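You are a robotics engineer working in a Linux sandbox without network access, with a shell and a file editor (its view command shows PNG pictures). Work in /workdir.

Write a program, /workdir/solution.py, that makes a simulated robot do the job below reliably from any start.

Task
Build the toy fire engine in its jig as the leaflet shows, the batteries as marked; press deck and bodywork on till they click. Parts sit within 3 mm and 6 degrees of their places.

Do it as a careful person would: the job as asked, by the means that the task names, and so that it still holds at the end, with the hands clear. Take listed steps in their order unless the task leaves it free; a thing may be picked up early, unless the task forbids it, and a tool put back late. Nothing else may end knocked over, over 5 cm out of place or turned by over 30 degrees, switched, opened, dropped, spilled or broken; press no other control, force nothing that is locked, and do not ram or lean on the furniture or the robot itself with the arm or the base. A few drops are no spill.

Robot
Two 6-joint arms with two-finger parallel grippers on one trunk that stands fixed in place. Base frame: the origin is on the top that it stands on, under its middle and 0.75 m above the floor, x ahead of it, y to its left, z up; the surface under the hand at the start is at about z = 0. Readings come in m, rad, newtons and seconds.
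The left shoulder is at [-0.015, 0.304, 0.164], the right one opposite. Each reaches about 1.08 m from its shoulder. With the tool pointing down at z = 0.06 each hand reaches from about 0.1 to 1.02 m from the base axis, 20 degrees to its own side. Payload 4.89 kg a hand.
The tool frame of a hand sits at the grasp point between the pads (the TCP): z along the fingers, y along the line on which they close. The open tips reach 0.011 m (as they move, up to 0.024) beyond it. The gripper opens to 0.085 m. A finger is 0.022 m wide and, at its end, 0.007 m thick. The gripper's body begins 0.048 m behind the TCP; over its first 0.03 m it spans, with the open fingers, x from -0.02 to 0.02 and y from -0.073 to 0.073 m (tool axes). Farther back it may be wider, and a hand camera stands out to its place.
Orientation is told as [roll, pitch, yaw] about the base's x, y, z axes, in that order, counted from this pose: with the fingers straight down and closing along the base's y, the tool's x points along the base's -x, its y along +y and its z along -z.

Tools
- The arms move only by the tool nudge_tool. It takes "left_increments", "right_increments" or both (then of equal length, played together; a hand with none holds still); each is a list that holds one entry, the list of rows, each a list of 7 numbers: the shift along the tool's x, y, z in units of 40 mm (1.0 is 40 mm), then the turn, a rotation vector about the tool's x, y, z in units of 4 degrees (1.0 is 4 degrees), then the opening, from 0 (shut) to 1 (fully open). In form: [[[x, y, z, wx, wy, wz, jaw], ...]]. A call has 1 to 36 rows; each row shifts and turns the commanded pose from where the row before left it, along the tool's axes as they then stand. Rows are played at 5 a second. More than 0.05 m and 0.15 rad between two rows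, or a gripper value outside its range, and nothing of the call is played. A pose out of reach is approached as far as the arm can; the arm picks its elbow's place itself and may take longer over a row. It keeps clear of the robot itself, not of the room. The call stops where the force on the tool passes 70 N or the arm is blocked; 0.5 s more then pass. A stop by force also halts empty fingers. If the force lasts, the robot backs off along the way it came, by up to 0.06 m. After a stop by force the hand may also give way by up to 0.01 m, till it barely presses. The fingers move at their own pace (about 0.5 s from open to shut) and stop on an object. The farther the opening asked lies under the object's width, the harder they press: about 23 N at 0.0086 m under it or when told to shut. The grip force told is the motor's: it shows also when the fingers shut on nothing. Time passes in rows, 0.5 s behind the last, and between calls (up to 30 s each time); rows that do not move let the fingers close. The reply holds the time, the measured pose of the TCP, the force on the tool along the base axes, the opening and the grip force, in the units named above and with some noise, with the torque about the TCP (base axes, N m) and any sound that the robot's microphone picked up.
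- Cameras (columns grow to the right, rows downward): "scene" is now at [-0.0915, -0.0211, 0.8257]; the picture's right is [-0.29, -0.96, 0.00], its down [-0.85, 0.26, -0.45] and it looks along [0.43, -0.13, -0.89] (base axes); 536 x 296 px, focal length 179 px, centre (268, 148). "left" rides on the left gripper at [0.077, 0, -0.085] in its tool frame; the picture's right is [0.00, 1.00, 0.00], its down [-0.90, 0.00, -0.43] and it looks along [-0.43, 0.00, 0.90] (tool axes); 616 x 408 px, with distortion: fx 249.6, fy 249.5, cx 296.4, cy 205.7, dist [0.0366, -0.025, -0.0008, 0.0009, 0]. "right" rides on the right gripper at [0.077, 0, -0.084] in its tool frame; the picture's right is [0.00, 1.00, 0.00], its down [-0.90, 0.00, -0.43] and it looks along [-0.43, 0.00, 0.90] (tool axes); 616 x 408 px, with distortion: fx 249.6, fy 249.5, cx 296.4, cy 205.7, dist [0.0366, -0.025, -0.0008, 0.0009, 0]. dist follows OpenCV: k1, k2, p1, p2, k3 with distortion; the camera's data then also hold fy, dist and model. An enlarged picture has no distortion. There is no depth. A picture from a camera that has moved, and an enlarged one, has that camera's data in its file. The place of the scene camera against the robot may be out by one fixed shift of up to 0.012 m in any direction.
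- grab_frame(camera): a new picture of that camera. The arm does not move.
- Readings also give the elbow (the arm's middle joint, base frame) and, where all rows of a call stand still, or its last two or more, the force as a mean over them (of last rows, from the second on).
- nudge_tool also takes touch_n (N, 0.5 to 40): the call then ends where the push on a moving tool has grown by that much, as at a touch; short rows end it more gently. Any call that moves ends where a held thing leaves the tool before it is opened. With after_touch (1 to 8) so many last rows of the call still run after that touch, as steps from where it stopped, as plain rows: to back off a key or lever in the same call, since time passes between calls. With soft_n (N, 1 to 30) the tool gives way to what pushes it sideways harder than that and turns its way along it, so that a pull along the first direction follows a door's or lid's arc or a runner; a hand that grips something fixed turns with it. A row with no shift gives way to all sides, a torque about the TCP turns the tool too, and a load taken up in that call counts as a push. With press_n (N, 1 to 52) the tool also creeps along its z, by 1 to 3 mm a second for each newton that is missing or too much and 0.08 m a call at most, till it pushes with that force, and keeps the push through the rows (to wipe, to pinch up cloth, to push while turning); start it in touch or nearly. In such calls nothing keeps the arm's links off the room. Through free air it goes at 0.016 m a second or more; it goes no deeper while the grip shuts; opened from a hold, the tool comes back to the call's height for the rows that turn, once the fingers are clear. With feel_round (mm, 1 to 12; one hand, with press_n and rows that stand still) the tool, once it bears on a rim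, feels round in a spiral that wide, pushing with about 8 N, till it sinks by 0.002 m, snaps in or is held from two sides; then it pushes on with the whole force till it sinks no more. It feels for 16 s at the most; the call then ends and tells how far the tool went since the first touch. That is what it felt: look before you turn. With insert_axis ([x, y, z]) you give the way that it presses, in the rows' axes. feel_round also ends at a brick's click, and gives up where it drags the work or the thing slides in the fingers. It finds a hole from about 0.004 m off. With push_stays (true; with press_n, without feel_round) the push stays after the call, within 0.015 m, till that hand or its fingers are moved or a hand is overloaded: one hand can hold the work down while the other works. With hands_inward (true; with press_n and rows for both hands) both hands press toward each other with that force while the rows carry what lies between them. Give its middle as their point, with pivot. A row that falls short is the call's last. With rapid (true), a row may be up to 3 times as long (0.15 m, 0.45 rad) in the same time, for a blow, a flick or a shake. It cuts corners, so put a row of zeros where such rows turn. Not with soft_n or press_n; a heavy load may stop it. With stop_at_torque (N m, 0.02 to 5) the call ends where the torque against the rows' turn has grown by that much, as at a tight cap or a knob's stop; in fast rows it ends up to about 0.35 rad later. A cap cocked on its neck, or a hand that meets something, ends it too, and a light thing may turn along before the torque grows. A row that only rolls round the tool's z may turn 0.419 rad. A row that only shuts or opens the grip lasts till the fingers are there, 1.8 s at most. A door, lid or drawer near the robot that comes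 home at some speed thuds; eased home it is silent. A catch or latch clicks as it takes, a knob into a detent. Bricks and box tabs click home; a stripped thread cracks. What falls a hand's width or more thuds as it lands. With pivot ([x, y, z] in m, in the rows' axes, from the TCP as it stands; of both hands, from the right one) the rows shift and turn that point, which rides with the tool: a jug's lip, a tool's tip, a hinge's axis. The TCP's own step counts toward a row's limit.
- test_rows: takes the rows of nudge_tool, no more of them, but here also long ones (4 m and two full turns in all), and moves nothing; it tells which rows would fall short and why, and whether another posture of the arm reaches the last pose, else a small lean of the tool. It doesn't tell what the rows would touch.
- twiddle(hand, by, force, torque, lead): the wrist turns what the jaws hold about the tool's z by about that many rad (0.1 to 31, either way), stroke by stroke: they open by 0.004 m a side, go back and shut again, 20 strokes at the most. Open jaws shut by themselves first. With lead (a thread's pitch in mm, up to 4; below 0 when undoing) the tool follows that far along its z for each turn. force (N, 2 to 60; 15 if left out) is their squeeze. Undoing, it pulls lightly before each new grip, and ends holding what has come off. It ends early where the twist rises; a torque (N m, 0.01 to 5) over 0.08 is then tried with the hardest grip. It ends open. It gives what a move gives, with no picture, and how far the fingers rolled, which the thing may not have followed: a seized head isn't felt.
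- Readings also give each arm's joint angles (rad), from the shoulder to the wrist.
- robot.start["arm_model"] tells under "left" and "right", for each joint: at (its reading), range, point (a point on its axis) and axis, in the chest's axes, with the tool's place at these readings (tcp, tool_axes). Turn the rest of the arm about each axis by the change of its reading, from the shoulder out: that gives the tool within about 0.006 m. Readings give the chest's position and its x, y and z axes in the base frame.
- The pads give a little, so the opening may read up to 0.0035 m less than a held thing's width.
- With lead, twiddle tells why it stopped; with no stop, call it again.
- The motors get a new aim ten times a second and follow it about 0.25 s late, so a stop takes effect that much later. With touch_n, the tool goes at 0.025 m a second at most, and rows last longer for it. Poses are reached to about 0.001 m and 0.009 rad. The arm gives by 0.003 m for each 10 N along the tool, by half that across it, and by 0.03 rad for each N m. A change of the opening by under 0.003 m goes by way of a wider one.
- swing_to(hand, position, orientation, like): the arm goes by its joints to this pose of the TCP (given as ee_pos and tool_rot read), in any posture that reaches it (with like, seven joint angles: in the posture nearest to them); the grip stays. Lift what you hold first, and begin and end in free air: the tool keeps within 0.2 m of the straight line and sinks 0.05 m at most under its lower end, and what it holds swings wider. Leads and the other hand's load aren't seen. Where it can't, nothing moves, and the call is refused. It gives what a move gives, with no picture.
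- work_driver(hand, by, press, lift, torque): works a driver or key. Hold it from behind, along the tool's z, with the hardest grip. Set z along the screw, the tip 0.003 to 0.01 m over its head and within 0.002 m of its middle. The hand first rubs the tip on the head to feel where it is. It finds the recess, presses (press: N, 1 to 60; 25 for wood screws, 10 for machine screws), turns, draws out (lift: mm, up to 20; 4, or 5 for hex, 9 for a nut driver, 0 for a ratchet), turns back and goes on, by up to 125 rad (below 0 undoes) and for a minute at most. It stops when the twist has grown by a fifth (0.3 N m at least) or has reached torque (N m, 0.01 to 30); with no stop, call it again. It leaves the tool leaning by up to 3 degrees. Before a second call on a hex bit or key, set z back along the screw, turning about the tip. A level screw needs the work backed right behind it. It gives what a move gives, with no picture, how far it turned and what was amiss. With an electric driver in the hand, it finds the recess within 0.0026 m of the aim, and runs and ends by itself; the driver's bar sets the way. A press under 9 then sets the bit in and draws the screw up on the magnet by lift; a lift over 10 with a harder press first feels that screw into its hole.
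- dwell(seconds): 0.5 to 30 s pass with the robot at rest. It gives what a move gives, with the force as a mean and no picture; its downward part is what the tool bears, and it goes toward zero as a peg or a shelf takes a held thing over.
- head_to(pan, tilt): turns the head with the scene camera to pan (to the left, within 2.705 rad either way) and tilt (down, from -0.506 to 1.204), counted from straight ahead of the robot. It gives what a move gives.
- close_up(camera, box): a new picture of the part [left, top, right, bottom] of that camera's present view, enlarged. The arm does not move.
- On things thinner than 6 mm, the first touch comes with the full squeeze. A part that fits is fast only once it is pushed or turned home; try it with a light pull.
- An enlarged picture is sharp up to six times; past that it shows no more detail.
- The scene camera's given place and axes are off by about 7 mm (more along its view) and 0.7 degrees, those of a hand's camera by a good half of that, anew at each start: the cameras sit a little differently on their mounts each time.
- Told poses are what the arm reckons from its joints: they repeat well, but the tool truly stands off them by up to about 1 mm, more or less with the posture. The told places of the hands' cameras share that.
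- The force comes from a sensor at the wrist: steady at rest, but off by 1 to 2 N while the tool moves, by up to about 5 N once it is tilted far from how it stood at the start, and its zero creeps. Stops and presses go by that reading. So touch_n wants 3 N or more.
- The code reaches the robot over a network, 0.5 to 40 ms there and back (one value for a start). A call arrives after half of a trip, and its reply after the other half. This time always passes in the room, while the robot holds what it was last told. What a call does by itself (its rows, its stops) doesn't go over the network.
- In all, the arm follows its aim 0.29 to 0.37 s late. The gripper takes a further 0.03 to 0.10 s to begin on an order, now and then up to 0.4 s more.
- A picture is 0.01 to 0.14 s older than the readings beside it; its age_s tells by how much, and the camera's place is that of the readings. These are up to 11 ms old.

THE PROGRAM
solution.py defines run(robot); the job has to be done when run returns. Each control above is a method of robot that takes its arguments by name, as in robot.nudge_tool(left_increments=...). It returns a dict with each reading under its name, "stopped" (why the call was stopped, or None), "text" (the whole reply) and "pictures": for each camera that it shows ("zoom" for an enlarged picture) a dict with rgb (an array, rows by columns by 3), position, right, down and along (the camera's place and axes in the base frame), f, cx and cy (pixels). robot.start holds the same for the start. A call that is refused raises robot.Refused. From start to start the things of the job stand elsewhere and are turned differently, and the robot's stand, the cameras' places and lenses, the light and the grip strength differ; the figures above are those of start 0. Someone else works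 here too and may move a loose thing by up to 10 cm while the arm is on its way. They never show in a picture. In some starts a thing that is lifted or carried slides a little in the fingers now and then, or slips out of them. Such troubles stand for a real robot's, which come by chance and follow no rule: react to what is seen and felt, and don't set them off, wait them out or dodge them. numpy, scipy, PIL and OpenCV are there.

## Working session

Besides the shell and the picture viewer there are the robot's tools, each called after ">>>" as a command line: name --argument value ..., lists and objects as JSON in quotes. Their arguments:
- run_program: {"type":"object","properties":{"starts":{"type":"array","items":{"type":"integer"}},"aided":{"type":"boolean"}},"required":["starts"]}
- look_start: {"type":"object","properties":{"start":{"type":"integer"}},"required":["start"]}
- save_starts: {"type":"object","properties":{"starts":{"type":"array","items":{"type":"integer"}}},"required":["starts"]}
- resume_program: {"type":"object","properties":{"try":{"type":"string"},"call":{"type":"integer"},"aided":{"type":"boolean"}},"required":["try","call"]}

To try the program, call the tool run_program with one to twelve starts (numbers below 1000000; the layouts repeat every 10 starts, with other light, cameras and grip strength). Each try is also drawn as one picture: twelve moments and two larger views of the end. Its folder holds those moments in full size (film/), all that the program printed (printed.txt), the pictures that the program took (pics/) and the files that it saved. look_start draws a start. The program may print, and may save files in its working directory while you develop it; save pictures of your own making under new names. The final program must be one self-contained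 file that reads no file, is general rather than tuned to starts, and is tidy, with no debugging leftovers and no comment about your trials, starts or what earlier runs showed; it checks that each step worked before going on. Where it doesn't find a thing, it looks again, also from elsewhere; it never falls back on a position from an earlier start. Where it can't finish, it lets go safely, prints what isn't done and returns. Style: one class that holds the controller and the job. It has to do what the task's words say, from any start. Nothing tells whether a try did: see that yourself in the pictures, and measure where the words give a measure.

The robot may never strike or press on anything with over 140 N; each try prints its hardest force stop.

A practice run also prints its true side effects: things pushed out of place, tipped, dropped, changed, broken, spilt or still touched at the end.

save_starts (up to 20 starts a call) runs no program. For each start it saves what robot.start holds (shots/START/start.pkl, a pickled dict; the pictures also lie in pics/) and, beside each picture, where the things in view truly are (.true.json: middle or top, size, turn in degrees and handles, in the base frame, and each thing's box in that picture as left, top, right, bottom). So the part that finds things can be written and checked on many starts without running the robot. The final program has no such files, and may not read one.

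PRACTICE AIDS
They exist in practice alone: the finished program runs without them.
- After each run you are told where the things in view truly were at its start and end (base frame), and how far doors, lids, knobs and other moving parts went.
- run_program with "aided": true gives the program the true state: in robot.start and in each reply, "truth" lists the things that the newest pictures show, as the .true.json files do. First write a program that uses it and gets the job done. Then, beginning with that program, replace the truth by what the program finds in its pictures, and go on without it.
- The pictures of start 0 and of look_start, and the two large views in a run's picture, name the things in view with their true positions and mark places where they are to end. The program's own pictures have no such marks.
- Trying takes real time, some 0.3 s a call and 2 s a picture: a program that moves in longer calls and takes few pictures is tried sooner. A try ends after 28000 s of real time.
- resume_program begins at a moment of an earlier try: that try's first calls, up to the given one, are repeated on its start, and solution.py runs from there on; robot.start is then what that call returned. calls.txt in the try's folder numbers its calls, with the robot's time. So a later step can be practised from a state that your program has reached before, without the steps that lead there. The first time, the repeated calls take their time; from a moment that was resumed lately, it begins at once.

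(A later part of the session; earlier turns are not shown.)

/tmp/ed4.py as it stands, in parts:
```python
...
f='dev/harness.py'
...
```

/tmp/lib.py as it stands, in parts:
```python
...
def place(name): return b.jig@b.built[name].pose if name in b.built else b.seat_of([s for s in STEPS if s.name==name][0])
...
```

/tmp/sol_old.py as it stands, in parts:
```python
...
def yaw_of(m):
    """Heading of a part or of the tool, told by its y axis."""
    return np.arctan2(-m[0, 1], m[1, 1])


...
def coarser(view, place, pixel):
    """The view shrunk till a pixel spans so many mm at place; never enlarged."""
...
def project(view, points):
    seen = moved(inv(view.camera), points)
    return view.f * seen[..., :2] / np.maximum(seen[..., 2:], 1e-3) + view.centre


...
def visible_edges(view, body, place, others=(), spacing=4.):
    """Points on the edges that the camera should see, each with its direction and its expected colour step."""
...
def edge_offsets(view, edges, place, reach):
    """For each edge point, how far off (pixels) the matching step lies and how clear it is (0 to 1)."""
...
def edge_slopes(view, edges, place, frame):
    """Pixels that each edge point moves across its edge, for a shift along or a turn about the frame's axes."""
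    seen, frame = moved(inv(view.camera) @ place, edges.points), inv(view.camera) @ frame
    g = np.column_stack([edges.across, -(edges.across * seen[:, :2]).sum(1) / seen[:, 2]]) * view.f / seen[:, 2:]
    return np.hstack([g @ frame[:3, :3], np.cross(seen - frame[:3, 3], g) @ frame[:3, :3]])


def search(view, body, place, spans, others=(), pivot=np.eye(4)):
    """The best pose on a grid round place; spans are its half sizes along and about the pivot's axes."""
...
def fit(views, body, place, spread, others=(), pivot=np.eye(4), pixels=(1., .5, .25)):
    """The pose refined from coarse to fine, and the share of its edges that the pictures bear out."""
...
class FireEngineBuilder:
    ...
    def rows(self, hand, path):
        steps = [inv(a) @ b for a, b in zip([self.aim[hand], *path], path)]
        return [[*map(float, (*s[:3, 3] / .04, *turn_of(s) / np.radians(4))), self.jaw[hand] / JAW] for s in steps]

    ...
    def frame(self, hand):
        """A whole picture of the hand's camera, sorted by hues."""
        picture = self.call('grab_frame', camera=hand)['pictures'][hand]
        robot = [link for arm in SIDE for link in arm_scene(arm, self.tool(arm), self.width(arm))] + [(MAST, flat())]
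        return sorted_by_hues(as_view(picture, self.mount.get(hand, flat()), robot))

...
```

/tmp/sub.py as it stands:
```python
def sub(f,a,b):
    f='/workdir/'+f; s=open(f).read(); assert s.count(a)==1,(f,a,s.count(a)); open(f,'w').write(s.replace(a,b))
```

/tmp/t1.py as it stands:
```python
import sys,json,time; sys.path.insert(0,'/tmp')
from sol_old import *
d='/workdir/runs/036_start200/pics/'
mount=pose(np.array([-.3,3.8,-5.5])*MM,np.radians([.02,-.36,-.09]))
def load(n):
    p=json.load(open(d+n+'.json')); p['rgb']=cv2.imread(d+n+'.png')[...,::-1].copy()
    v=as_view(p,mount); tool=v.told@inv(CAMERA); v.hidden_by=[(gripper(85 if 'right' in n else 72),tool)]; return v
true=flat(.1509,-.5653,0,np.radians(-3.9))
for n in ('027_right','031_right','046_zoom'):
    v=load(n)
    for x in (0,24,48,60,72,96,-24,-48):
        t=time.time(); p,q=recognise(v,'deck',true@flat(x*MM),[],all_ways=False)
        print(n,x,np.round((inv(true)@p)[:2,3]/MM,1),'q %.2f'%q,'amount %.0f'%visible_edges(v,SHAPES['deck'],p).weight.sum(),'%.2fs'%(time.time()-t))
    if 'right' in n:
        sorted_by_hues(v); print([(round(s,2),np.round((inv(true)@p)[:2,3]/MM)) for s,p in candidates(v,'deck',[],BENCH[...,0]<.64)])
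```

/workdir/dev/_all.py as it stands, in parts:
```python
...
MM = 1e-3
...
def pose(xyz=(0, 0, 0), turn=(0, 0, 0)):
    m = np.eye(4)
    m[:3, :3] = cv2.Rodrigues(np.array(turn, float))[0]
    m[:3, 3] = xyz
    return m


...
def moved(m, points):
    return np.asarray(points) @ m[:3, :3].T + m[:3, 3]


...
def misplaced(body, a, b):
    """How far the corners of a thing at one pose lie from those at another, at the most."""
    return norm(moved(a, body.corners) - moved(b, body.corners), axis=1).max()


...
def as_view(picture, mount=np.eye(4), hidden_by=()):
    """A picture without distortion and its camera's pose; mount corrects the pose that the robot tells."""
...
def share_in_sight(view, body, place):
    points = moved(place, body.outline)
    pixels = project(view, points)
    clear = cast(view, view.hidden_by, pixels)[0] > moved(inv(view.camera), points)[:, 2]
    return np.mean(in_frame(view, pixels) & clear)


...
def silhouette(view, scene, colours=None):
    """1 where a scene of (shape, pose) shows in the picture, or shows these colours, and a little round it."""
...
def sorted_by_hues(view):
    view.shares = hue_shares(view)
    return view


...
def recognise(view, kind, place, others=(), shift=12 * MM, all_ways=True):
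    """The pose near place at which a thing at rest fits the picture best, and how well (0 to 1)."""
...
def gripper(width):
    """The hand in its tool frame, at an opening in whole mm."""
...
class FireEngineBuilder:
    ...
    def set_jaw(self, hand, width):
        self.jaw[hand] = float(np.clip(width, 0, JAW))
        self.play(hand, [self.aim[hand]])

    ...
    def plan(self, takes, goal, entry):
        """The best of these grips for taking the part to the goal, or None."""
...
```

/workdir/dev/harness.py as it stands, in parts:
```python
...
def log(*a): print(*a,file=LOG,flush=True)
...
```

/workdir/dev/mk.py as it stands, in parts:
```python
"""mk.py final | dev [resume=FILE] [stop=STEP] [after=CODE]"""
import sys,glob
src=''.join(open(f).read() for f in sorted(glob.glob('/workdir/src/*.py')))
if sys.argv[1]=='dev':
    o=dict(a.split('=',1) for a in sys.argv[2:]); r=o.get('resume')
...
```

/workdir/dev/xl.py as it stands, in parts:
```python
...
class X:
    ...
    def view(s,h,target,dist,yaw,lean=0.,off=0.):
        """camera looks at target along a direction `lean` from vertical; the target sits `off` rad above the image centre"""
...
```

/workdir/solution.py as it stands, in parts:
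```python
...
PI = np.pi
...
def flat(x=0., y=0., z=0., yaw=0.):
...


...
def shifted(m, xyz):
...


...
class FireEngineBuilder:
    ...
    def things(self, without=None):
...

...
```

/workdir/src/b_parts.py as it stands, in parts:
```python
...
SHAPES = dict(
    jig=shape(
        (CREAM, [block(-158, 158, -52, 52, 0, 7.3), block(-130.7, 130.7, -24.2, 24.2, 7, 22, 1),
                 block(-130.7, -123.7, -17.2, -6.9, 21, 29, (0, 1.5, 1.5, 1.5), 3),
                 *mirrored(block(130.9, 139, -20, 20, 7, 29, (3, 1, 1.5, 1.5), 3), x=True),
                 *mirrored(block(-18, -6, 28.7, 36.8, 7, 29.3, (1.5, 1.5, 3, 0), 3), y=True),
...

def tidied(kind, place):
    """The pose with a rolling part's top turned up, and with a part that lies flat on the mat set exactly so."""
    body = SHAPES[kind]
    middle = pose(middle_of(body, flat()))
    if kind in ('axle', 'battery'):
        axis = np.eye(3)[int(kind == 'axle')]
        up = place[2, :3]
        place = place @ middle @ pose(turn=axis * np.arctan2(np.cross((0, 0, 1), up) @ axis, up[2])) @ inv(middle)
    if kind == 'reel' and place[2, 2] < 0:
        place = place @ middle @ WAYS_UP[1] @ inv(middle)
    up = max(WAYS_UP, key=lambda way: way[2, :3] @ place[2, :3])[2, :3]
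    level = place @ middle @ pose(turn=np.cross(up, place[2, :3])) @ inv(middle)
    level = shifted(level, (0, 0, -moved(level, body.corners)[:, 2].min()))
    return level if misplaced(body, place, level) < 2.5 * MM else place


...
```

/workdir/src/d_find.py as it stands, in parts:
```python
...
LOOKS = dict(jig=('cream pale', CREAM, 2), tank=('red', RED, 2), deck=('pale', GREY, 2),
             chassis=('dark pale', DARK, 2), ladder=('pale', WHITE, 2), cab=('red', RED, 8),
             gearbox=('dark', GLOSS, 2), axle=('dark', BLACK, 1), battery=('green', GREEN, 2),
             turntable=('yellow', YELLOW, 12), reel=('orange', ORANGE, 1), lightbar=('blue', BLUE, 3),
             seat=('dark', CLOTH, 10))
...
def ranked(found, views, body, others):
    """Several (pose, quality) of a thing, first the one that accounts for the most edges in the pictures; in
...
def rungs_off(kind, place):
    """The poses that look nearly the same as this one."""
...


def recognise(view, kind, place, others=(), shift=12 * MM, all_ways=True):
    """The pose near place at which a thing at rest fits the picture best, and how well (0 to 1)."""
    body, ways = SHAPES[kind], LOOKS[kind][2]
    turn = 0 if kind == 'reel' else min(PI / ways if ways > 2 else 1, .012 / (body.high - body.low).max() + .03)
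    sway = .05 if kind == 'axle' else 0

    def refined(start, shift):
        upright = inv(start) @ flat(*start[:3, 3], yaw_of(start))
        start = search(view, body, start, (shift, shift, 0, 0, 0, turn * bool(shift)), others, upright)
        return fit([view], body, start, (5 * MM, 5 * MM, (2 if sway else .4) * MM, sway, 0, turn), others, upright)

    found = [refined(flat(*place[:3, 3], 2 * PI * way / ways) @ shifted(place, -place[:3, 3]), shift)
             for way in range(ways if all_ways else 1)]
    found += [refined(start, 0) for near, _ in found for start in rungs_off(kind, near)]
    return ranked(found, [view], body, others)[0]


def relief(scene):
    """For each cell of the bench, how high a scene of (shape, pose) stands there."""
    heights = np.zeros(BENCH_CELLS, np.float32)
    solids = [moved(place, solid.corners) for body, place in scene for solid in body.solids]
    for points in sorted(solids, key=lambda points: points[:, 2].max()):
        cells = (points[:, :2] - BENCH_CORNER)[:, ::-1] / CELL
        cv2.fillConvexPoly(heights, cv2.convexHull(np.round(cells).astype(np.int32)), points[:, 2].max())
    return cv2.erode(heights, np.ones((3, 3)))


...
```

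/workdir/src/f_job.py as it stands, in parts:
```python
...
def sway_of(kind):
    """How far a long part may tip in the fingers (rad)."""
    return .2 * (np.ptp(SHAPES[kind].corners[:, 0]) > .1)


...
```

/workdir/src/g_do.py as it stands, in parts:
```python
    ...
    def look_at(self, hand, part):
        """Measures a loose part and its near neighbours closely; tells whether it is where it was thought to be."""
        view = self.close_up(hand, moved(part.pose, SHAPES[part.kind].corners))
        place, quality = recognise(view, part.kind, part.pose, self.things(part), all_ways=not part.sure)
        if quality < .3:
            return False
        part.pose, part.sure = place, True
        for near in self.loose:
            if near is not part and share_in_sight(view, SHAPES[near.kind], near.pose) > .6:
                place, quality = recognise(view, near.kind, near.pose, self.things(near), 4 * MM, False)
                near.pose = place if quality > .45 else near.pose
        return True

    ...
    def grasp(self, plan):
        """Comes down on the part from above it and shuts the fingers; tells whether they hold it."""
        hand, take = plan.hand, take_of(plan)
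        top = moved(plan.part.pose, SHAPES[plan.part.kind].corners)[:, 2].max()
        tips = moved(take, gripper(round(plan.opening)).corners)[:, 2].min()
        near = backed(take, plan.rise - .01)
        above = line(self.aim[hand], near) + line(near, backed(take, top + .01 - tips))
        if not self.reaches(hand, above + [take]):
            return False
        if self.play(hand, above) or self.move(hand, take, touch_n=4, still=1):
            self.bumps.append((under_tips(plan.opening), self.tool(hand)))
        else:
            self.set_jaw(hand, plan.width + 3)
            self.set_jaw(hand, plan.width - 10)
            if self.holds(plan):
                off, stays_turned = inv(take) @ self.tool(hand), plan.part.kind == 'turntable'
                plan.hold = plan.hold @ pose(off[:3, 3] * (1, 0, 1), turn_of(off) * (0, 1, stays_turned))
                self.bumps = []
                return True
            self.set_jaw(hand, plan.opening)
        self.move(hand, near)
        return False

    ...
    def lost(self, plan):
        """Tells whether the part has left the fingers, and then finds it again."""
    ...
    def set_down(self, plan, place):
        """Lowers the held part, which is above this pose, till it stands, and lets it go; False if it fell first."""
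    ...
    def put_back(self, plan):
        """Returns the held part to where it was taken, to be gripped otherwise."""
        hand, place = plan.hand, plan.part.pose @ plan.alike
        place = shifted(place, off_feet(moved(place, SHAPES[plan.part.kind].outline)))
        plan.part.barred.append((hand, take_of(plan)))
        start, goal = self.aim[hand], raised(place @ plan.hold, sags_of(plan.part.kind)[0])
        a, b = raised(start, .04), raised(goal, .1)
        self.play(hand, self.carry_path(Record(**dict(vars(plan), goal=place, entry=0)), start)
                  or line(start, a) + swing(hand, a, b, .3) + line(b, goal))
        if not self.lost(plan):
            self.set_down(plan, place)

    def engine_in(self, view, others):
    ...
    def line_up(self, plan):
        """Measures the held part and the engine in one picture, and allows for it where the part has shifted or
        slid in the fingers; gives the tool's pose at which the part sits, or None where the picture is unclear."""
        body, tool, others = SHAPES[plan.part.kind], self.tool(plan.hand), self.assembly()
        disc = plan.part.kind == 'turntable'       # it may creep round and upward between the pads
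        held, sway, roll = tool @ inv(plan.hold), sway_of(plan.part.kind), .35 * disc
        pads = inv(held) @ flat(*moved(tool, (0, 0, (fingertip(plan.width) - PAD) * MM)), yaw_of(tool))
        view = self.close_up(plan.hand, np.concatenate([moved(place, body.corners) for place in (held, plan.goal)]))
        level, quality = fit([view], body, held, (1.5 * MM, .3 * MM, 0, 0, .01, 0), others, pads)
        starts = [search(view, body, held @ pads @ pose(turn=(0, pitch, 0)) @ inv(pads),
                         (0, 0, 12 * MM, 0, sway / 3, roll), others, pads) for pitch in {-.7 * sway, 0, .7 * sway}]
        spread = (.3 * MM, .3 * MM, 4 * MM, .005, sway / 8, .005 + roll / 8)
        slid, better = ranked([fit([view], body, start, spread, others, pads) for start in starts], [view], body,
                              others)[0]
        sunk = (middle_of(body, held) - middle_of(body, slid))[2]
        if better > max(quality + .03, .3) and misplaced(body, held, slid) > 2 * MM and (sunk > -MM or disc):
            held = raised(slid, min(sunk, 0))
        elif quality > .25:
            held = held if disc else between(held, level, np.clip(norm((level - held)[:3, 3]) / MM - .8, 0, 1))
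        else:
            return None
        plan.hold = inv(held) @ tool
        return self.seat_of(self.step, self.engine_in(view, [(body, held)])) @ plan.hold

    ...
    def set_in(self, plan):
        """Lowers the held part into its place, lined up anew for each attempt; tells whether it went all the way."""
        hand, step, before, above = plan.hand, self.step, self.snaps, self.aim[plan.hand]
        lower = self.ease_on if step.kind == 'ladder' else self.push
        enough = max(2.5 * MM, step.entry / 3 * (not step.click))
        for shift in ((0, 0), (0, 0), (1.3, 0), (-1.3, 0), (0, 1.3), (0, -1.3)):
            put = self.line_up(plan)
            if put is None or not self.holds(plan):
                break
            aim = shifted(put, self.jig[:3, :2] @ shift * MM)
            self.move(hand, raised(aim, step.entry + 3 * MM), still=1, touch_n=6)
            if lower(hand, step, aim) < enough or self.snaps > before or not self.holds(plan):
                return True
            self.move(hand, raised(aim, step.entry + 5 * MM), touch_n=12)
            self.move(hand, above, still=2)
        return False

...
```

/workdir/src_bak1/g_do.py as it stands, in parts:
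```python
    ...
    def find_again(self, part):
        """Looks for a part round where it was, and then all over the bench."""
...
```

```bash
cd /workdir && export OMP_NUM_THREADS=1 OPENBLAS_NUM_THREADS=1; PYTHONPATH=/tmp python - <<'E'
from sub import sub
sub('src/d_find.py','''    """The pose near place at which a thing at rest fits the picture best, and how well (0 to 1)."""
    body, ways = SHAPES[kind], LOOKS[kind][2]
''','''    """The pose near place at which a thing at rest fits the picture best, and how well (0 to 1). The sides of a
    long one fit anywhere along its length, so it is tried farther off that way."""
    body, ways = SHAPES[kind], LOOKS[kind][2]
    slides = 2 * shift * np.arange(-4, 5) if sway_of(kind) else [0]
''')
sub('src/d_find.py','''    found = [refined(flat(*place[:3, 3], 2 * PI * way / ways) @ shifted(place, -place[:3, 3]), shift)
             for way in range(ways if all_ways else 1)]
    found += [refined(start, 0) for near, _ in found for start in rungs_off(kind, near)]
''','''    found = [refined(flat(*place[:3, 3], 2 * PI * way / ways) @ shifted(place, -place[:3, 3]) @ flat(slide), shift)
             for way in range(ways if all_ways else 1) for slide in slides]
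    found += [refined(start, 0) for near, _ in ranked(found, [view], body, others)[:3]
              for start in rungs_off(kind, near)]
''')
sub('src/d_find.py','if sway_of(kind) else [0]','if is_long(kind) else [0]')
sub('src/b_parts.py','''def tidied(kind, place):''','''def is_long(kind):
    return np.ptp(SHAPES[kind].corners[:, 0]) > .1


def tidied(kind, place):''')
sub('src/f_job.py','return .2 * (np.ptp(SHAPES[kind].corners[:, 0]) > .1)','return .2 * is_long(kind)')
E
python dev/mk.py final && cp solution.py /tmp/sol_new.py && sed -i 's/sol_old/sol_new/' /tmp/t1.py && python /tmp/t1.py | awk 'NR%3==1'; ls runs/035_start18*/pic_*.pkl | wc -l
```

```text
1942 lines
027_right 0 [-0.2  0.3] q 0.56 amount 209 0.24s
027_right 60 [-0.2  0.3] q 0.56 amount 209 0.25s
027_right -24 [-0.2  0.3] q 0.56 amount 209 0.22s
031_right 0 [-0.2  0.1] q 0.59 amount 179 0.21s
031_right 60 [-0.2  0.1] q 0.59 amount 179 0.21s
031_right -24 [-0.2  0.1] q 0.59 amount 179 0.22s
046_zoom 0 [-54.8   3.5] q 0.54 amount 246 0.38s
046_zoom 60 [5.  3.6] q 0.37 amount 262 0.36s
046_zoom -24 [-54.8   3.5] q 0.54 amount 246 0.39s
910
```

```bash
cd /workdir && export OMP_NUM_THREADS=1 OPENBLAS_NUM_THREADS=1 && cat > dev/moved.py <<'E'
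"""false accepts of look_at when the part is not where it is believed"""
import sys,re,glob,pickle,collections; sys.path.insert(0,'/tmp')
from sol_new import *
rng=np.random.default_rng(int(sys.argv[1])); R=collections.defaultdict(list)
for d in sorted(glob.glob('/workdir/runs/035_start18*'))[int(sys.argv[1])::2]:
    L=open(d+'/log.txt').read().split('\n')
    for i,l in enumerate(L):
        if not l.startswith('  PICK'): continue
        m=[re.match(r'   rec (\d+) (\w+) .* -> \((.*),(.*),(.*) y(.*)\) q (.*)',x) for x in L[i:i+60]]; m=[x for x in m if x][:1]
        if not m or m[0][2]!=l.split()[1] or float(m[0][7])<.4: continue
        m=m[0]; P=pickle.load(open(f'{d}/pic_{int(m[1]):03d}.pkl','rb')); kind=m[2]
        v=as_view(P['pic'],P['mount'],[(gripper(round(P['width'])),P['tool'])])
        true=flat(float(m[3])*MM,float(m[4])*MM,float(m[5])*MM,np.radians(float(m[6])))
        me=min((p for p in P['loose'] if p.kind==kind),key=lambda p:norm(p.pose[:3,3]-true[:3,3]))
        if me.pose[2,2]<.99: continue
        others=[(SHAPES[p.kind],p.pose) for p in P['loose'] if p is not me]+[(SHAPES[p.kind],P['jig']@p.pose) for p in P['built'].values()]
        p,q=recognise(v,kind,true,others,all_ways=False); R[kind,'same'].append((misplaced(SHAPES[kind],p,true)/MM,q,0,0))
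        for k in range(8):
            a=rng.uniform(0,2*PI); s=rng.uniform(15,100)*np.array([np.cos(a),np.sin(a)])
            if k<2: s=np.array([rng.uniform(-100,100),rng.uniform(-10,10)])
            p,q=recognise(v,kind,true@flat(*s*MM),others,all_ways=False)
            R[kind,'moved'].append((norm((p-true)[:3,3])/MM,q,*s))
for k in sorted(R):
    a=np.array(R[k]); bad=a[(a[:,0]>3)&(a[:,1]>.3)]
    print(k,len(a),'right',((a[:,0]<=3)&(a[:,1]>.3)).sum(),'false',len(bad),'minq %.2f'%a[a[:,0]<=3,1].min(initial=1),np.round(bad[:4],2).tolist())
E
(python dev/moved.py 0 > /tmp/o0 &  python dev/moved.py 1 > /tmp/o1; wait); cut -c1-230 /tmp/o0; grep moved /tmp/o1 | cut -c1-230
```

```text
('axle', 'moved') 128 right 8 false 5 minq 0.55 [[71.72, 0.36, -6.35, -58.86], [72.09, 0.47, 9.68, 73.47], [72.34, 0.48, -4.48, 69.8], [71.87, 0.37, 12.97, 73.56]]
('axle', 'same') 16 right 15 false 1 minq 0.57 [[4.12, 0.55, 0.0, 0.0]]
('battery', 'moved') 104 right 17 false 2 minq 0.20 [[46.44, 0.52, 2.93, -58.51], [46.07, 0.52, 4.66, -42.51]]
('battery', 'same') 13 right 13 false 0 minq 0.51 []
('cab', 'moved') 40 right 3 false 1 minq 0.70 [[8.77, 0.32, -18.74, 0.16]]
('cab', 'same') 5 right 5 false 0 minq 0.64 []
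('chassis', 'moved') 40 right 15 false 2 minq 0.41 [[138.47, 0.37, -44.45, -13.47], [125.23, 0.33, -16.95, -14.01]]
('chassis', 'same') 5 right 5 false 0 minq 0.41 []
('deck', 'moved') 48 right 23 false 1 minq 0.49 [[61.58, 0.41, 1.75, 22.42]]
('deck', 'same') 6 right 6 false 0 minq 0.49 []
('gearbox', 'moved') 48 right 20 false 10 minq 0.53 [[112.75, 0.77, 20.53, 56.07], [111.11, 0.37, -11.48, -55.0], [46.05, 0.32, 17.98, -32.41], [63.3, 0.42, -4.96, -14.41]]
('gearbox', 'same') 6 right 6 false 0 minq 0.54 []
('ladder', 'moved') 88 right 34 false 5 minq 0.59 [[13.02, 0.48, -46.36, 14.39], [25.99, 0.56, 11.8, 15.51], [50.7, 0.3, 23.64, -42.65], [122.95, 0.39, 51.92, -58.54]]
('ladder', 'same') 11 right 11 false 0 minq 0.60 []
('lightbar', 'moved') 40 right 0 false 0 minq 1.00 []
('lightbar', 'same') 5 right 5 false 0 minq 0.50 []
('reel', 'moved') 80 right 4 false 0 minq 0.60 []
('reel', 'same') 10 right 10 false 0 minq 0.58 []
('seat', 'moved') 32 right 3 false 0 minq 0.43 []
('seat', 'same') 4 right 4 false 0 minq 0.51 []
('tank', 'moved') 40 right 21 false 0 minq 0.64 []
('tank', 'same') 5 right 5 false 0 minq 0.65 []
('turntable', 'moved') 40 right 2 false 0 minq 0.54 []
('turntable', 'same') 5 right 5 false 0 minq 0.57 []
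('axle', 'moved') 176 right 19 false 4 minq 0.54 [[72.31, 0.48, -3.91, 79.77], [71.8, 0.35, 9.82, 85.95], [73.72, 0.42, -11.78, -78.6], [71.85, 0.37, -12.56, -72.37]]
('battery', 'moved') 88 right 8 false 1 minq 0.46 [[46.61, 0.64, 9.11, -49.9]]
('cab', 'moved') 48 right 1 false 1 minq 0.63 [[11.96, 0.3, -22.83, 2.28]]
('chassis', 'moved') 48 right 23 false 0 minq 0.38 []
('deck', 'moved') 48 right 21 false 3 minq 0.52 [[28.06, 0.51, 54.04, 9.01], [63.63, 0.56, -30.48, -8.34], [63.63, 0.56, -18.2, -0.26]]
('gearbox', 'moved') 40 right 15 false 7 minq 0.56 [[73.22, 0.4, 0.92, -43.71], [41.95, 0.35, 60.84, -30.14], [64.46, 0.34, 18.29, 16.48], [102.75, 0.33, 18.95, -39.31]]
('ladder', 'moved') 40 right 13 false 3 minq 0.63 [[149.9, 0.35, 46.45, 80.36], [124.73, 0.36, 43.68, 66.26], [65.02, 0.63, 84.87, -15.14]]
('lightbar', 'moved') 40 right 3 false 0 minq 0.37 []
('reel', 'moved') 80 right 4 false 0 minq 0.55 []
('seat', 'moved') 48 right 2 false 1 minq 0.44 [[8.52, 0.3, -3.07, 19.23]]
('tank', 'moved') 40 right 16 false 0 minq 0.59 []
('turntable', 'moved') 40 right 7 false 0 minq 0.49 []
```

```bash
cd /workdir && export OMP_NUM_THREADS=1 OPENBLAS_NUM_THREADS=1 && python - <<'E'
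s=open('dev/moved.py').read()
s=s.replace("rng=np","""def bare(view,kind,place):
    mask=cv2.erode(silhouette(view,[(SHAPES[kind],place)]),np.ones((7,7)))
    return (view.shares['mat']*mask).sum()/max((sum(view.shares.values())*mask).sum(),1), share_in_sight(view,SHAPES[kind],place)
rng=np""")
s=s.replace("P['tool'])])\n","P['tool'])]); sorted_by_hues(v)\n")
s=s.replace("/MM,q,0,0))","/MM,q,*bare(v,kind,p)))\n        if misplaced(SHAPES[kind],p,true)>5*MM and kind!='reel': print(d,m[0])").replace("/MM,q,*s))","/MM,q,*bare(v,kind,p)))")
s=s.replace("'/workdir/runs/035_start18*'))","'/workdir/runs/03[35]_start1*'))")
s=s[:s.index("for k in sorted(R)")]+"pickle.dump(dict(R),open(f'/tmp/R{sys.argv[1]}.pkl','wb'))\n"
open('dev/moved.py','w').write(s)
E
(python dev/moved.py 0 > /tmp/o0 &  python dev/moved.py 1 > /tmp/o1; wait); cat /tmp/o0 /tmp/o1 | cut -c1-200; python - <<'E'
import pickle,numpy as np
A,B=[pickle.load(open(f'/tmp/R{i}.pkl','rb')) for i in (0,1)]
for kind in sorted({k[0] for k in A}):
    s=np.array(A[kind,'same']+B[kind,'same']); m=np.array(A[kind,'moved']+B[kind,'moved']); bad=m[(m[:,0]>5)&(m[:,1]>.3)]
    print(kind,len(s),'true: bare max %.2f, sight min %.2f'%(s[:,2].max(),s[:,3].min()),'| false',len(bad),'of',len(m),'bare',np.sort(bad[:,2]).round(2).tolist()[:14],'sight',bad[np.argsort(bad[:,2]),3].round(1).tolist()[:14])
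E
```

```text
Still running in the background as job /tmp/bash_jobs.1000/eaac31acc935 (pid 13356).
```

```bash
J=/tmp/bash_jobs.1000/eaac31acc935; cat $J/rc 2>/dev/null; cat $J/stdout $J/stderr | cut -c1-330
```

```text
0
/workdir/runs/033_start173    rec 435 deck (223.2,-344.5,0.1 y-106.4) -> (225.0,-344.1,0.4 y-106.2) q 0.54
/workdir/runs/035_start183    rec 229 deck (224.2,-344.7,0.0 y-106.4) -> (224.1,-343.7,0.5 y-106.4) q 0.56
axle 69 true: bare max 0.12, sight min 0.94 | false 24 of 552 bare [0.17, 0.17, 0.17, 0.18, 0.19, 0.19, 0.19, 0.19, 0.19, 0.2, 0.21, 0.21, 0.21, 0.21] sight [0.5, 0.5, 0.5, 0.5, 0.5, 0.5, 0.5, 0.5, 0.5, 0.5, 0.5, 0.5, 0.5, 0.5]
battery 58 true: bare max 0.20, sight min 1.00 | false 4 of 464 bare [0.12, 0.12, 0.14, 0.2] sight [1.0, 1.0, 1.0, 1.0]
cab 20 true: bare max 0.01, sight min 1.00 | false 4 of 160 bare [0.15, 0.16, 0.16, 0.21] sight [1.0, 1.0, 1.0, 1.0]
chassis 23 true: bare max 0.02, sight min 0.70 | false 2 of 184 bare [0.01, 0.02] sight [0.2, 0.4]
deck 22 true: bare max 0.00, sight min 0.70 | false 11 of 176 bare [0.0, 0.0, 0.0, 0.0, 0.0, 0.0, 0.0, 0.0, 0.0, 0.0, 0.1] sight [0.7, 0.6, 0.8, 0.7, 0.7, 0.7, 0.7, 0.7, 0.7, 0.7, 0.6]
gearbox 26 true: bare max 0.06, sight min 1.00 | false 32 of 208 bare [0.0, 0.0, 0.0, 0.0, 0.01, 0.01, 0.02, 0.03, 0.04, 0.04, 0.05, 0.05, 0.06, 0.07] sight [0.0, 0.0, 0.0, 0.3, 0.3, 1.0, 0.3, 0.9, 0.8, 0.6, 0.9, 0.9, 0.6, 0.5]
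ladder 30 true: bare max 0.06, sight min 0.82 | false 17 of 240 bare [0.0, 0.2, 0.2, 0.21, 0.21, 0.22, 0.22, 0.22, 0.22, 0.25, 0.27, 0.28, 0.31, 0.38] sight [0.0, 0.6, 0.8, 0.2, 0.8, 0.7, 0.1, 0.9, 0.2, 0.7, 0.8, 0.8, 0.2, 0.5]
lightbar 19 true: bare max 0.05, sight min 1.00 | false 0 of 152 bare [] sight []
reel 39 true: bare max 0.03, sight min 1.00 | false 3 of 312 bare [0.0, 0.01, 0.01] sight [0.9, 0.7, 0.7]
seat 19 true: bare max 0.11, sight min 1.00 | false 0 of 152 bare [] sight []
tank 19 true: bare max 0.00, sight min 1.00 | false 1 of 152 bare [0.29] sight [0.5]
turntable 19 true: bare max 0.00, sight min 1.00 | false 0 of 152 bare [] sight []
```

```bash
cd /workdir && export OMP_NUM_THREADS=1 OPENBLAS_NUM_THREADS=1 && cat > /tmp/t2.py <<'E'
import sys,pickle; sys.path.insert(0,'/tmp')
from sol_new import *
import sol_old
ims=[]
for d,n,true in (('033_start173',435,flat(.225,-.3441,.0004,np.radians(-106.2))),('035_start183',229,flat(.2241,-.3437,.0005,np.radians(-106.4)))):
    P=pickle.load(open(f'/workdir/runs/{d}/pic_{n:03d}.pkl','rb')); v=as_view(P['pic'],P['mount'],[(gripper(round(P['width'])),P['tool'])]); B=SHAPES['deck']
    for x in range(-96,97,24):
        p,q=sol_old.recognise(v,'deck',true@flat(x*MM),[],all_ways=False); a=visible_edges(v,B,p).weight.sum()
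        print(x,np.round((inv(true)@p)[:2,3]/MM,1),'q %.2f amount %.0f ev %.1f'%(q,a,(q-.3)*a))
    p,q=recognise(v,'deck',true,[],all_ways=False)
    im=(255*(v.rgb/255.)**.7).astype(np.uint8)
    for pp,c in ((true,(0,255,255)),(p,(255,0,255))):
        for a in np.round(project(v,moved(pp,visible_edges(v,B,pp).points))).astype(int): im[a[1],a[0]]=c
    ims.append(im[...,::-1])
cv2.imwrite('/tmp/m.png',cv2.resize(np.hstack(ims),None,fx=1.4,fy=1.4))
E
python /tmp/t2.py
```

```text
-96 [-89.1  -0.1] q 0.49 amount 386 ev 72.4
-72 [-63.2  -0.1] q 0.52 amount 433 ev 96.7
-48 [-44.4  -0.1] q 0.51 amount 471 ev 98.1
-24 [-26.9  -0. ] q 0.48 amount 393 ev 69.0
0 [-0.4 -0. ] q 0.55 amount 304 ev 75.7
24 [25.7 -0. ] q 0.35 amount 289 ev 14.3
48 [42.3 -0. ] q 0.24 amount 327 ev -18.8
72 [66.9 -0. ] q 0.20 amount 309 ev -30.7
96 [98.5 -0. ] q 0.16 amount 260 ev -36.7
-96 [-91.5  -0. ] q 0.52 amount 375 ev 81.3
-72 [-63.7   0. ] q 0.56 amount 428 ev 111.6
-48 [-42.8   0. ] q 0.54 amount 469 ev 114.3
-24 [-24.7   0. ] q 0.51 amount 410 ev 85.0
0 [-0.4  0. ] q 0.57 amount 318 ev 86.7
24 [25.9  0. ] q 0.38 amount 280 ev 22.0
48 [66.2 -0. ] q 0.20 amount 318 ev -31.4
72 [77.8 -0. ] q 0.18 amount 296 ev -36.4
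96 [98.3 -0. ] q 0.17 amount 264 ev -35.5
```

View /tmp/m.png

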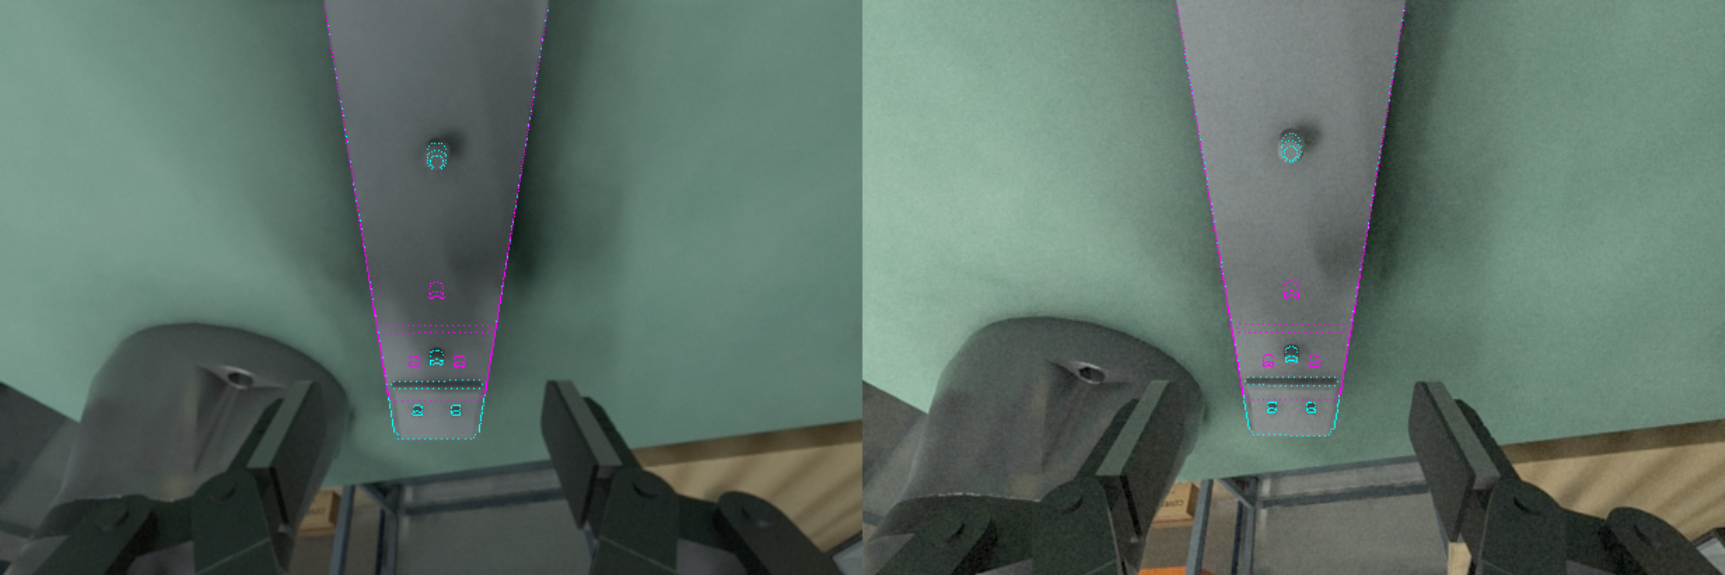

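```bash
cd /workdir && export OMP_NUM_THREADS=1 OPENBLAS_NUM_THREADS=1 && cat > dev/cross.py <<'E'
import sys,re,glob,pickle,collections,os; sys.path.insert(0,'/tmp')
from sol_old import *
def cross(view,body,place,others):
    out=[]
    for px in (1.,.5):
        v=coarser(view,place,px); e=visible_edges(v,body,place,others)
        if len(e.weight)<8: return 0,0,0
        off,clear=edge_offsets(v,e,place,2); s=edge_slopes(v,e,place,place)[:,:3]; w=e.weight*(s[:,0]/norm(s,axis=1))**2
        out.append((np.sum(w*clear*np.exp(-off**2/2))/(w.sum()+1e-6),w.sum()))
    return out[0][0],out[1][0],out[0][1]
R=[]
def case(tag,d,v,kind,true,others):
    B=SHAPES[kind]; rows=[]
    for way in (0,PI):
        for x in range(-96,97,24):
            s=true@flat(yaw=way)@flat(x*MM); up=inv(s)@flat(*s[:3,3],yaw_of(s)); turn=.012/(B.high-B.low).max()+.03
            s=search(v,B,s,(.012,.012,0,0,0,turn),others,up); p,q=fit([v],B,s,(5*MM,5*MM,.4*MM,0,0,turn),others,up)
            rows.append((misplaced(B,p,true)/MM,q,*cross(v,B,p,others),way,x))
    R.append((tag,os.path.basename(d),kind,np.array(rows)))
for d in sorted(glob.glob('/workdir/runs/03[35]_start1*'))[int(sys.argv[1])::2]:
    L=open(d+'/log.txt').read().split('\n')
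    for i,l in enumerate(L):
        if not l.startswith('  PICK') or l.split()[1] not in('deck','chassis','gearbox','tank','ladder'): continue
        m=[re.match(r'   rec (\d+) (\w+) .* -> \((.*),(.*),(.*) y(.*)\) q (.*)',x) for x in L[i:i+60]]; m=[x for x in m if x][:1]
        if not m or m[0][2]!=l.split()[1] or float(m[0][7])<.3: continue
        m=m[0]; P=pickle.load(open(f'{d}/pic_{int(m[1]):03d}.pkl','rb')); kind=m[2]
        v=as_view(P['pic'],P['mount'],[(gripper(round(P['width'])),P['tool'])])
        true=flat(float(m[3])*MM,float(m[4])*MM,float(m[5])*MM,np.radians(float(m[6])))
        me=min((p for p in P['loose'] if p.kind==kind),key=lambda p:norm(p.pose[:3,3]-true[:3,3]))
        if me.pose[2,2]<.99: continue
        others=[(SHAPES[p.kind],p.pose) for p in P['loose'] if p is not me]+[(SHAPES[p.kind],P['jig']@p.pose) for p in P['built'].values()]
        case('look',d,v,kind,true,others)
    if '035' in d:
        S=sorted(glob.glob(d+'/state_*.pkl'))[0]; st=pickle.load(open(S,'rb'))
        for n in [int(l.split()[0]) for l in L if 'grab_frame' in l and 20<int(l.split()[0])<=int(S[-7:-4])]:
            P=pickle.load(open(f'{d}/pic_{n:03d}.pkl','rb'))
            v=as_view(P['pic'],P['mount'],[(gripper(round(P['width'])),P['tool'])])
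            for p in st['loose']:
                if p.kind in('deck','chassis','gearbox','tank','ladder') and share_in_sight(v,SHAPES[p.kind],p.pose)>.9: case('survey',d,v,p.kind,p.pose,[])
pickle.dump(R,open(f'/tmp/C{sys.argv[1]}.pkl','wb'))
E
(timeout 540 python dev/cross.py 0 & timeout 540 python dev/cross.py 1; wait); cat > /tmp/c2.py <<'E'
import pickle,numpy as np
R=sum([pickle.load(open(f'/tmp/C{i}.pkl','rb')) for i in (0,1)],[])
for tag in('look','survey'):
  for kind in ('deck','chassis','gearbox','tank','ladder'):
    T,F,M,ME=[],[],[],[]
    for t,d,k,a in R:
        if (t,k)!=(tag,kind): continue
        c=(a[:,2]+a[:,3])/2; ev=(c-.15)*a[:,4]; ok=a[:,0]<5; bad=(a[:,0]>=5)&(a[:,1]>.3)
        if not ok.any(): print('none',d,k); continue
        T.append(c[ok].max()); F.append(c[bad].max(initial=0)); M.append(T[-1]-F[-1]); ME.append(ev[ok].max()-ev[bad].max(initial=-9))
    print(tag,kind,len(T),'true',np.sort(T)[:4].round(2),'false',np.sort(F)[-4:].round(2),'margin',np.sort(M)[:4].round(2),'ev margin',np.sort(ME)[:4].round(1))
E
python /tmp/c2.py
```

```text
look deck 22 true [0.37 0.39 0.4  0.41] false [0.26 0.28 0.31 0.38] margin [0.01 0.15 0.16 0.16] ev margin [0.5 3.5 3.7 3.8]
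look chassis 24 true [0.27 0.29 0.3  0.3 ] false [0.25 0.28 0.29 0.33] margin [0.1  0.11 0.14 0.15] ev margin [ 9.1  9.4 11.2 11.3]
look gearbox 26 true [0.46 0.55 0.57 0.58] false [0.66 0.7  0.7  0.71] margin [-0.13 -0.08 -0.06 -0.05] ev margin [0.1 1.4 1.8 2.1]
look tank 19 true [0.34 0.37 0.4  0.41] false [0.44 0.51 0.54 0.61] margin [0.13 0.14 0.14 0.15] ev margin [7.  7.3 8.8 9. ]
look ladder 30 true [0.61 0.62 0.64 0.64] false [0.72 0.72 0.73 0.74] margin [-0.02 -0.02 -0.02 -0.02] ev margin [1.  1.6 8.2 8.7]
survey deck 32 true [0.37 0.37 0.37 0.42] false [0.33 0.35 0.35 0.42] margin [0.02 0.03 0.03 0.07] ev margin [1.6 2.4 3.5 4.3]
survey chassis 35 true [0.18 0.26 0.32 0.33] false [0.16 0.21 0.26 0.28] margin [0.17 0.18 0.23 0.26] ev margin [13.  15.3 15.5 15.5]
none 035_start180 gearbox
none 035_start183 gearbox
none 035_start189 gearbox
survey gearbox 37 true [0.36 0.36 0.42 0.47] false [0.67 0.67 0.69 0.71] margin [-0.04 -0.03 -0.01 -0.01] ev margin [-0.1 -0.1  0.   0.1]
survey tank 29 true [0.41 0.47 0.48 0.48] false [0.52 0.53 0.53 0.55] margin [0.05 0.07 0.07 0.1 ] ev margin [2.9 3.7 3.9 4. ]
none 035_start181 ladder
survey ladder 31 true [0.29 0.32 0.37 0.4 ] false [0.53 0.54 0.56 0.56] margin [-0.11  0.04  0.04  0.05] ev margin [-6.9  4.4  4.8  4.8]
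```

```bash
cd /workdir && export OMP_NUM_THREADS=1 OPENBLAS_NUM_THREADS=1 && cp src_bak10/d_find.py src/d_find.py && PYTHONPATH=/tmp python - <<'E'
from sub import sub
sub('src/d_find.py','''def relief(scene):''','''def crosswise(view, body, place, others):
    """How much the picture bears out of those edges that fix a part along its length."""
    view = coarser(view, place, .7)
    edges = visible_edges(view, body, place, others)
    if len(edges.weight) < 8:
        return 0.
    (offsets, clear), slopes = edge_offsets(view, edges, place, 2), edge_slopes(view, edges, place, place)[:, :3]
    return (edges.weight * (slopes[:, 0] / norm(slopes, axis=1)) ** 2) @ (clear * np.exp(-offsets ** 2 / 2) - .15)


def recognise_moved(view, kind, place, others, all_ways):
    """Like recognise, for a part that may have been moved: the sides of a long one fit anywhere along its length."""
    found = [recognise(view, kind, place @ flat(slide * MM), others, all_ways=all_ways)
             for slide in (0, *[24, -24, 48, -48, 72, -72, 96, -96] * int(is_long(kind)))]
    lead = [crosswise(view, SHAPES[kind], place, others) if quality > .3 else 0 for place, quality in found]
    clear = [index for index, (_, quality) in enumerate(found) if quality > .42 and lead[index] > lead[0] + 3]
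    return found[max(clear, key=lead.__getitem__, default=0)]


def relief(scene):''')
sub('src/g_do.py','recognise(view, part.kind, part.pose, self.things(part), all_ways=not part.sure)','recognise_moved(view, part.kind, part.pose, self.things(part), not part.sure)')
E
python dev/mk.py final && cp solution.py /tmp/sol_new.py && cat > dev/moved.py <<'E'
"""false accepts of look_at when a long part is not where it is believed"""
import sys,re,glob,pickle,collections; sys.path.insert(0,'/tmp')
from sol_new import *
rng=np.random.default_rng(int(sys.argv[1])); R=collections.defaultdict(list)
for d in sorted(glob.glob('/workdir/runs/03[35]_start1*'))[int(sys.argv[1])::2]:
    L=open(d+'/log.txt').read().split('\n')
    for i,l in enumerate(L):
        if not l.startswith('  PICK') or not is_long(l.split()[1]): continue
        m=[re.match(r'   rec (\d+) (\w+) .* -> \((.*),(.*),(.*) y(.*)\) q (.*)',x) for x in L[i:i+60]]; m=[x for x in m if x][:1]
        if not m or m[0][2]!=l.split()[1] or float(m[0][7])<.3: continue
        m=m[0]; P=pickle.load(open(f'{d}/pic_{int(m[1]):03d}.pkl','rb')); kind=m[2]
        v=as_view(P['pic'],P['mount'],[(gripper(round(P['width'])),P['tool'])])
        true=flat(float(m[3])*MM,float(m[4])*MM,float(m[5])*MM,np.radians(float(m[6])))
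        me=min((p for p in P['loose'] if p.kind==kind),key=lambda p:norm(p.pose[:3,3]-true[:3,3]))
        if me.pose[2,2]<.99: continue
        others=[(SHAPES[p.kind],p.pose) for p in P['loose'] if p is not me]+[(SHAPES[p.kind],P['jig']@p.pose) for p in P['built'].values()]
        a=rng.uniform(0,2*PI)
        for tag,s,ways in (('same',me.pose,True),('along',true@flat(rng.uniform(15,100)*rng.choice([-1,1])*MM,rng.uniform(-10,10)*MM),rng.random()<.5),('any',true@flat(*rng.uniform(15,100)*MM*np.array([np.cos(a),np.sin(a)])),False)):
            p,q=recognise_moved(v,kind,s,others,ways); p0,q0=recognise(v,kind,s,others,all_ways=ways)
            R[kind,tag].append((misplaced(SHAPES[kind],p,true)/MM,q,misplaced(SHAPES[kind],p0,true)/MM,q0))
    pickle.dump(dict(R),open(f'/tmp/R{sys.argv[1]}.pkl','wb'))
E
cat > /tmp/c3.py <<'E'
import pickle,numpy as np
A,B=[pickle.load(open(f'/tmp/R{i}.pkl','rb')) for i in (0,1)]
for k in sorted(A):
    a=np.array(A[k]+B[k]); f=lambda e,q:(int(((e<5)&(q>.3)).sum()),int(((e>=5)&(q>.3)).sum()))
    print(k,len(a),'new right/false',f(a[:,0],a[:,1]),'old',f(a[:,2],a[:,3]),a[(a[:,0]>=5)&(a[:,1]>.3),:2].round(2).tolist()[:5])
E
(timeout 520 python dev/moved.py 0 & timeout 520 python dev/moved.py 1; wait); python /tmp/c3.py
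```

```text
1958 lines
('chassis', 'along') 22 new right/false (17, 2) old (1, 8) [[374.72, 0.36], [334.73, 0.3]]
('chassis', 'any') 22 new right/false (2, 0) old (0, 1) []
('chassis', 'same') 22 new right/false (22, 0) old (22, 0) []
('deck', 'along') 20 new right/false (19, 1) old (1, 11) [[55.06, 0.47]]
('deck', 'any') 20 new right/false (6, 1) old (2, 4) [[80.72, 0.4]]
('deck', 'same') 20 new right/false (20, 0) old (20, 0) []
('gearbox', 'along') 23 new right/false (22, 1) old (0, 9) [[29.02, 0.41]]
('gearbox', 'any') 23 new right/false (3, 2) old (0, 2) [[111.61, 0.73], [76.76, 0.35]]
('gearbox', 'same') 23 new right/false (23, 0) old (23, 0) []
('ladder', 'along') 24 new right/false (24, 0) old (5, 19) []
('ladder', 'any') 24 new right/false (5, 2) old (2, 3) [[65.0, 0.42], [90.95, 0.57]]
('ladder', 'same') 24 new right/false (24, 0) old (24, 0) []
('tank', 'along') 17 new right/false (17, 0) old (0, 11) []
('tank', 'any') 17 new right/false (4, 0) old (1, 1) []
('tank', 'same') 17 new right/false (17, 0) old (17, 0) []
```

```bash
cd /workdir && PYTHONPATH=/tmp python - <<'E'
from sub import sub
sub('src/g_do.py','''        """Returns the held part to where it was taken, to be gripped otherwise."""''','''        """Returns the held part to where it was taken and measures it afresh, to be gripped otherwise."""''')
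sub('src/g_do.py','''        if not self.lost(plan):
            self.set_down(plan, place)
''','''        if not self.lost(plan) and self.set_down(plan, place):
            self.find_again(plan.part)
''')
sub('src/g_do.py','''        disc = plan.part.kind == 'turntable'       # it may creep round and upward between the pads
''','''        disc = plan.part.kind == 'turntable'            # it may creep round and upward between the pads
        run = 16 * MM * (plan.part.kind == 'axle')      # it may roll a little as they shut
''')
sub('src/g_do.py','(0, 0, 12 * MM, 0, sway / 3, roll)','(run, 0, 12 * MM, 0, sway / 3, roll)')
sub('src/g_do.py','spread = (.3 * MM, .3 * MM, 4 * MM,','spread = (.3 * MM + run / 8, .3 * MM, 4 * MM,')
sub('src/g_do.py','((0, 0), (0, 0), (1.3, 0), (-1.3, 0), (0, 1.3), (0, -1.3))','((0, 0), (0, 0), (1.3, 0), (-1.3, 0), (0, 1.3), (0, -1.3), (2.6, 0), (-2.6, 0))')
sub('src/g_do.py','''            self.set_jaw(hand, plan.width + 3)
''','''            if plan.part.kind != 'axle':        # a brush of the pads would set it rolling
                self.set_jaw(hand, plan.width + 3)
''')
E
awk 'length>120' src/*.py; python dev/mk.py dev "stop=left battery"
```

```text
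2101 lines
```

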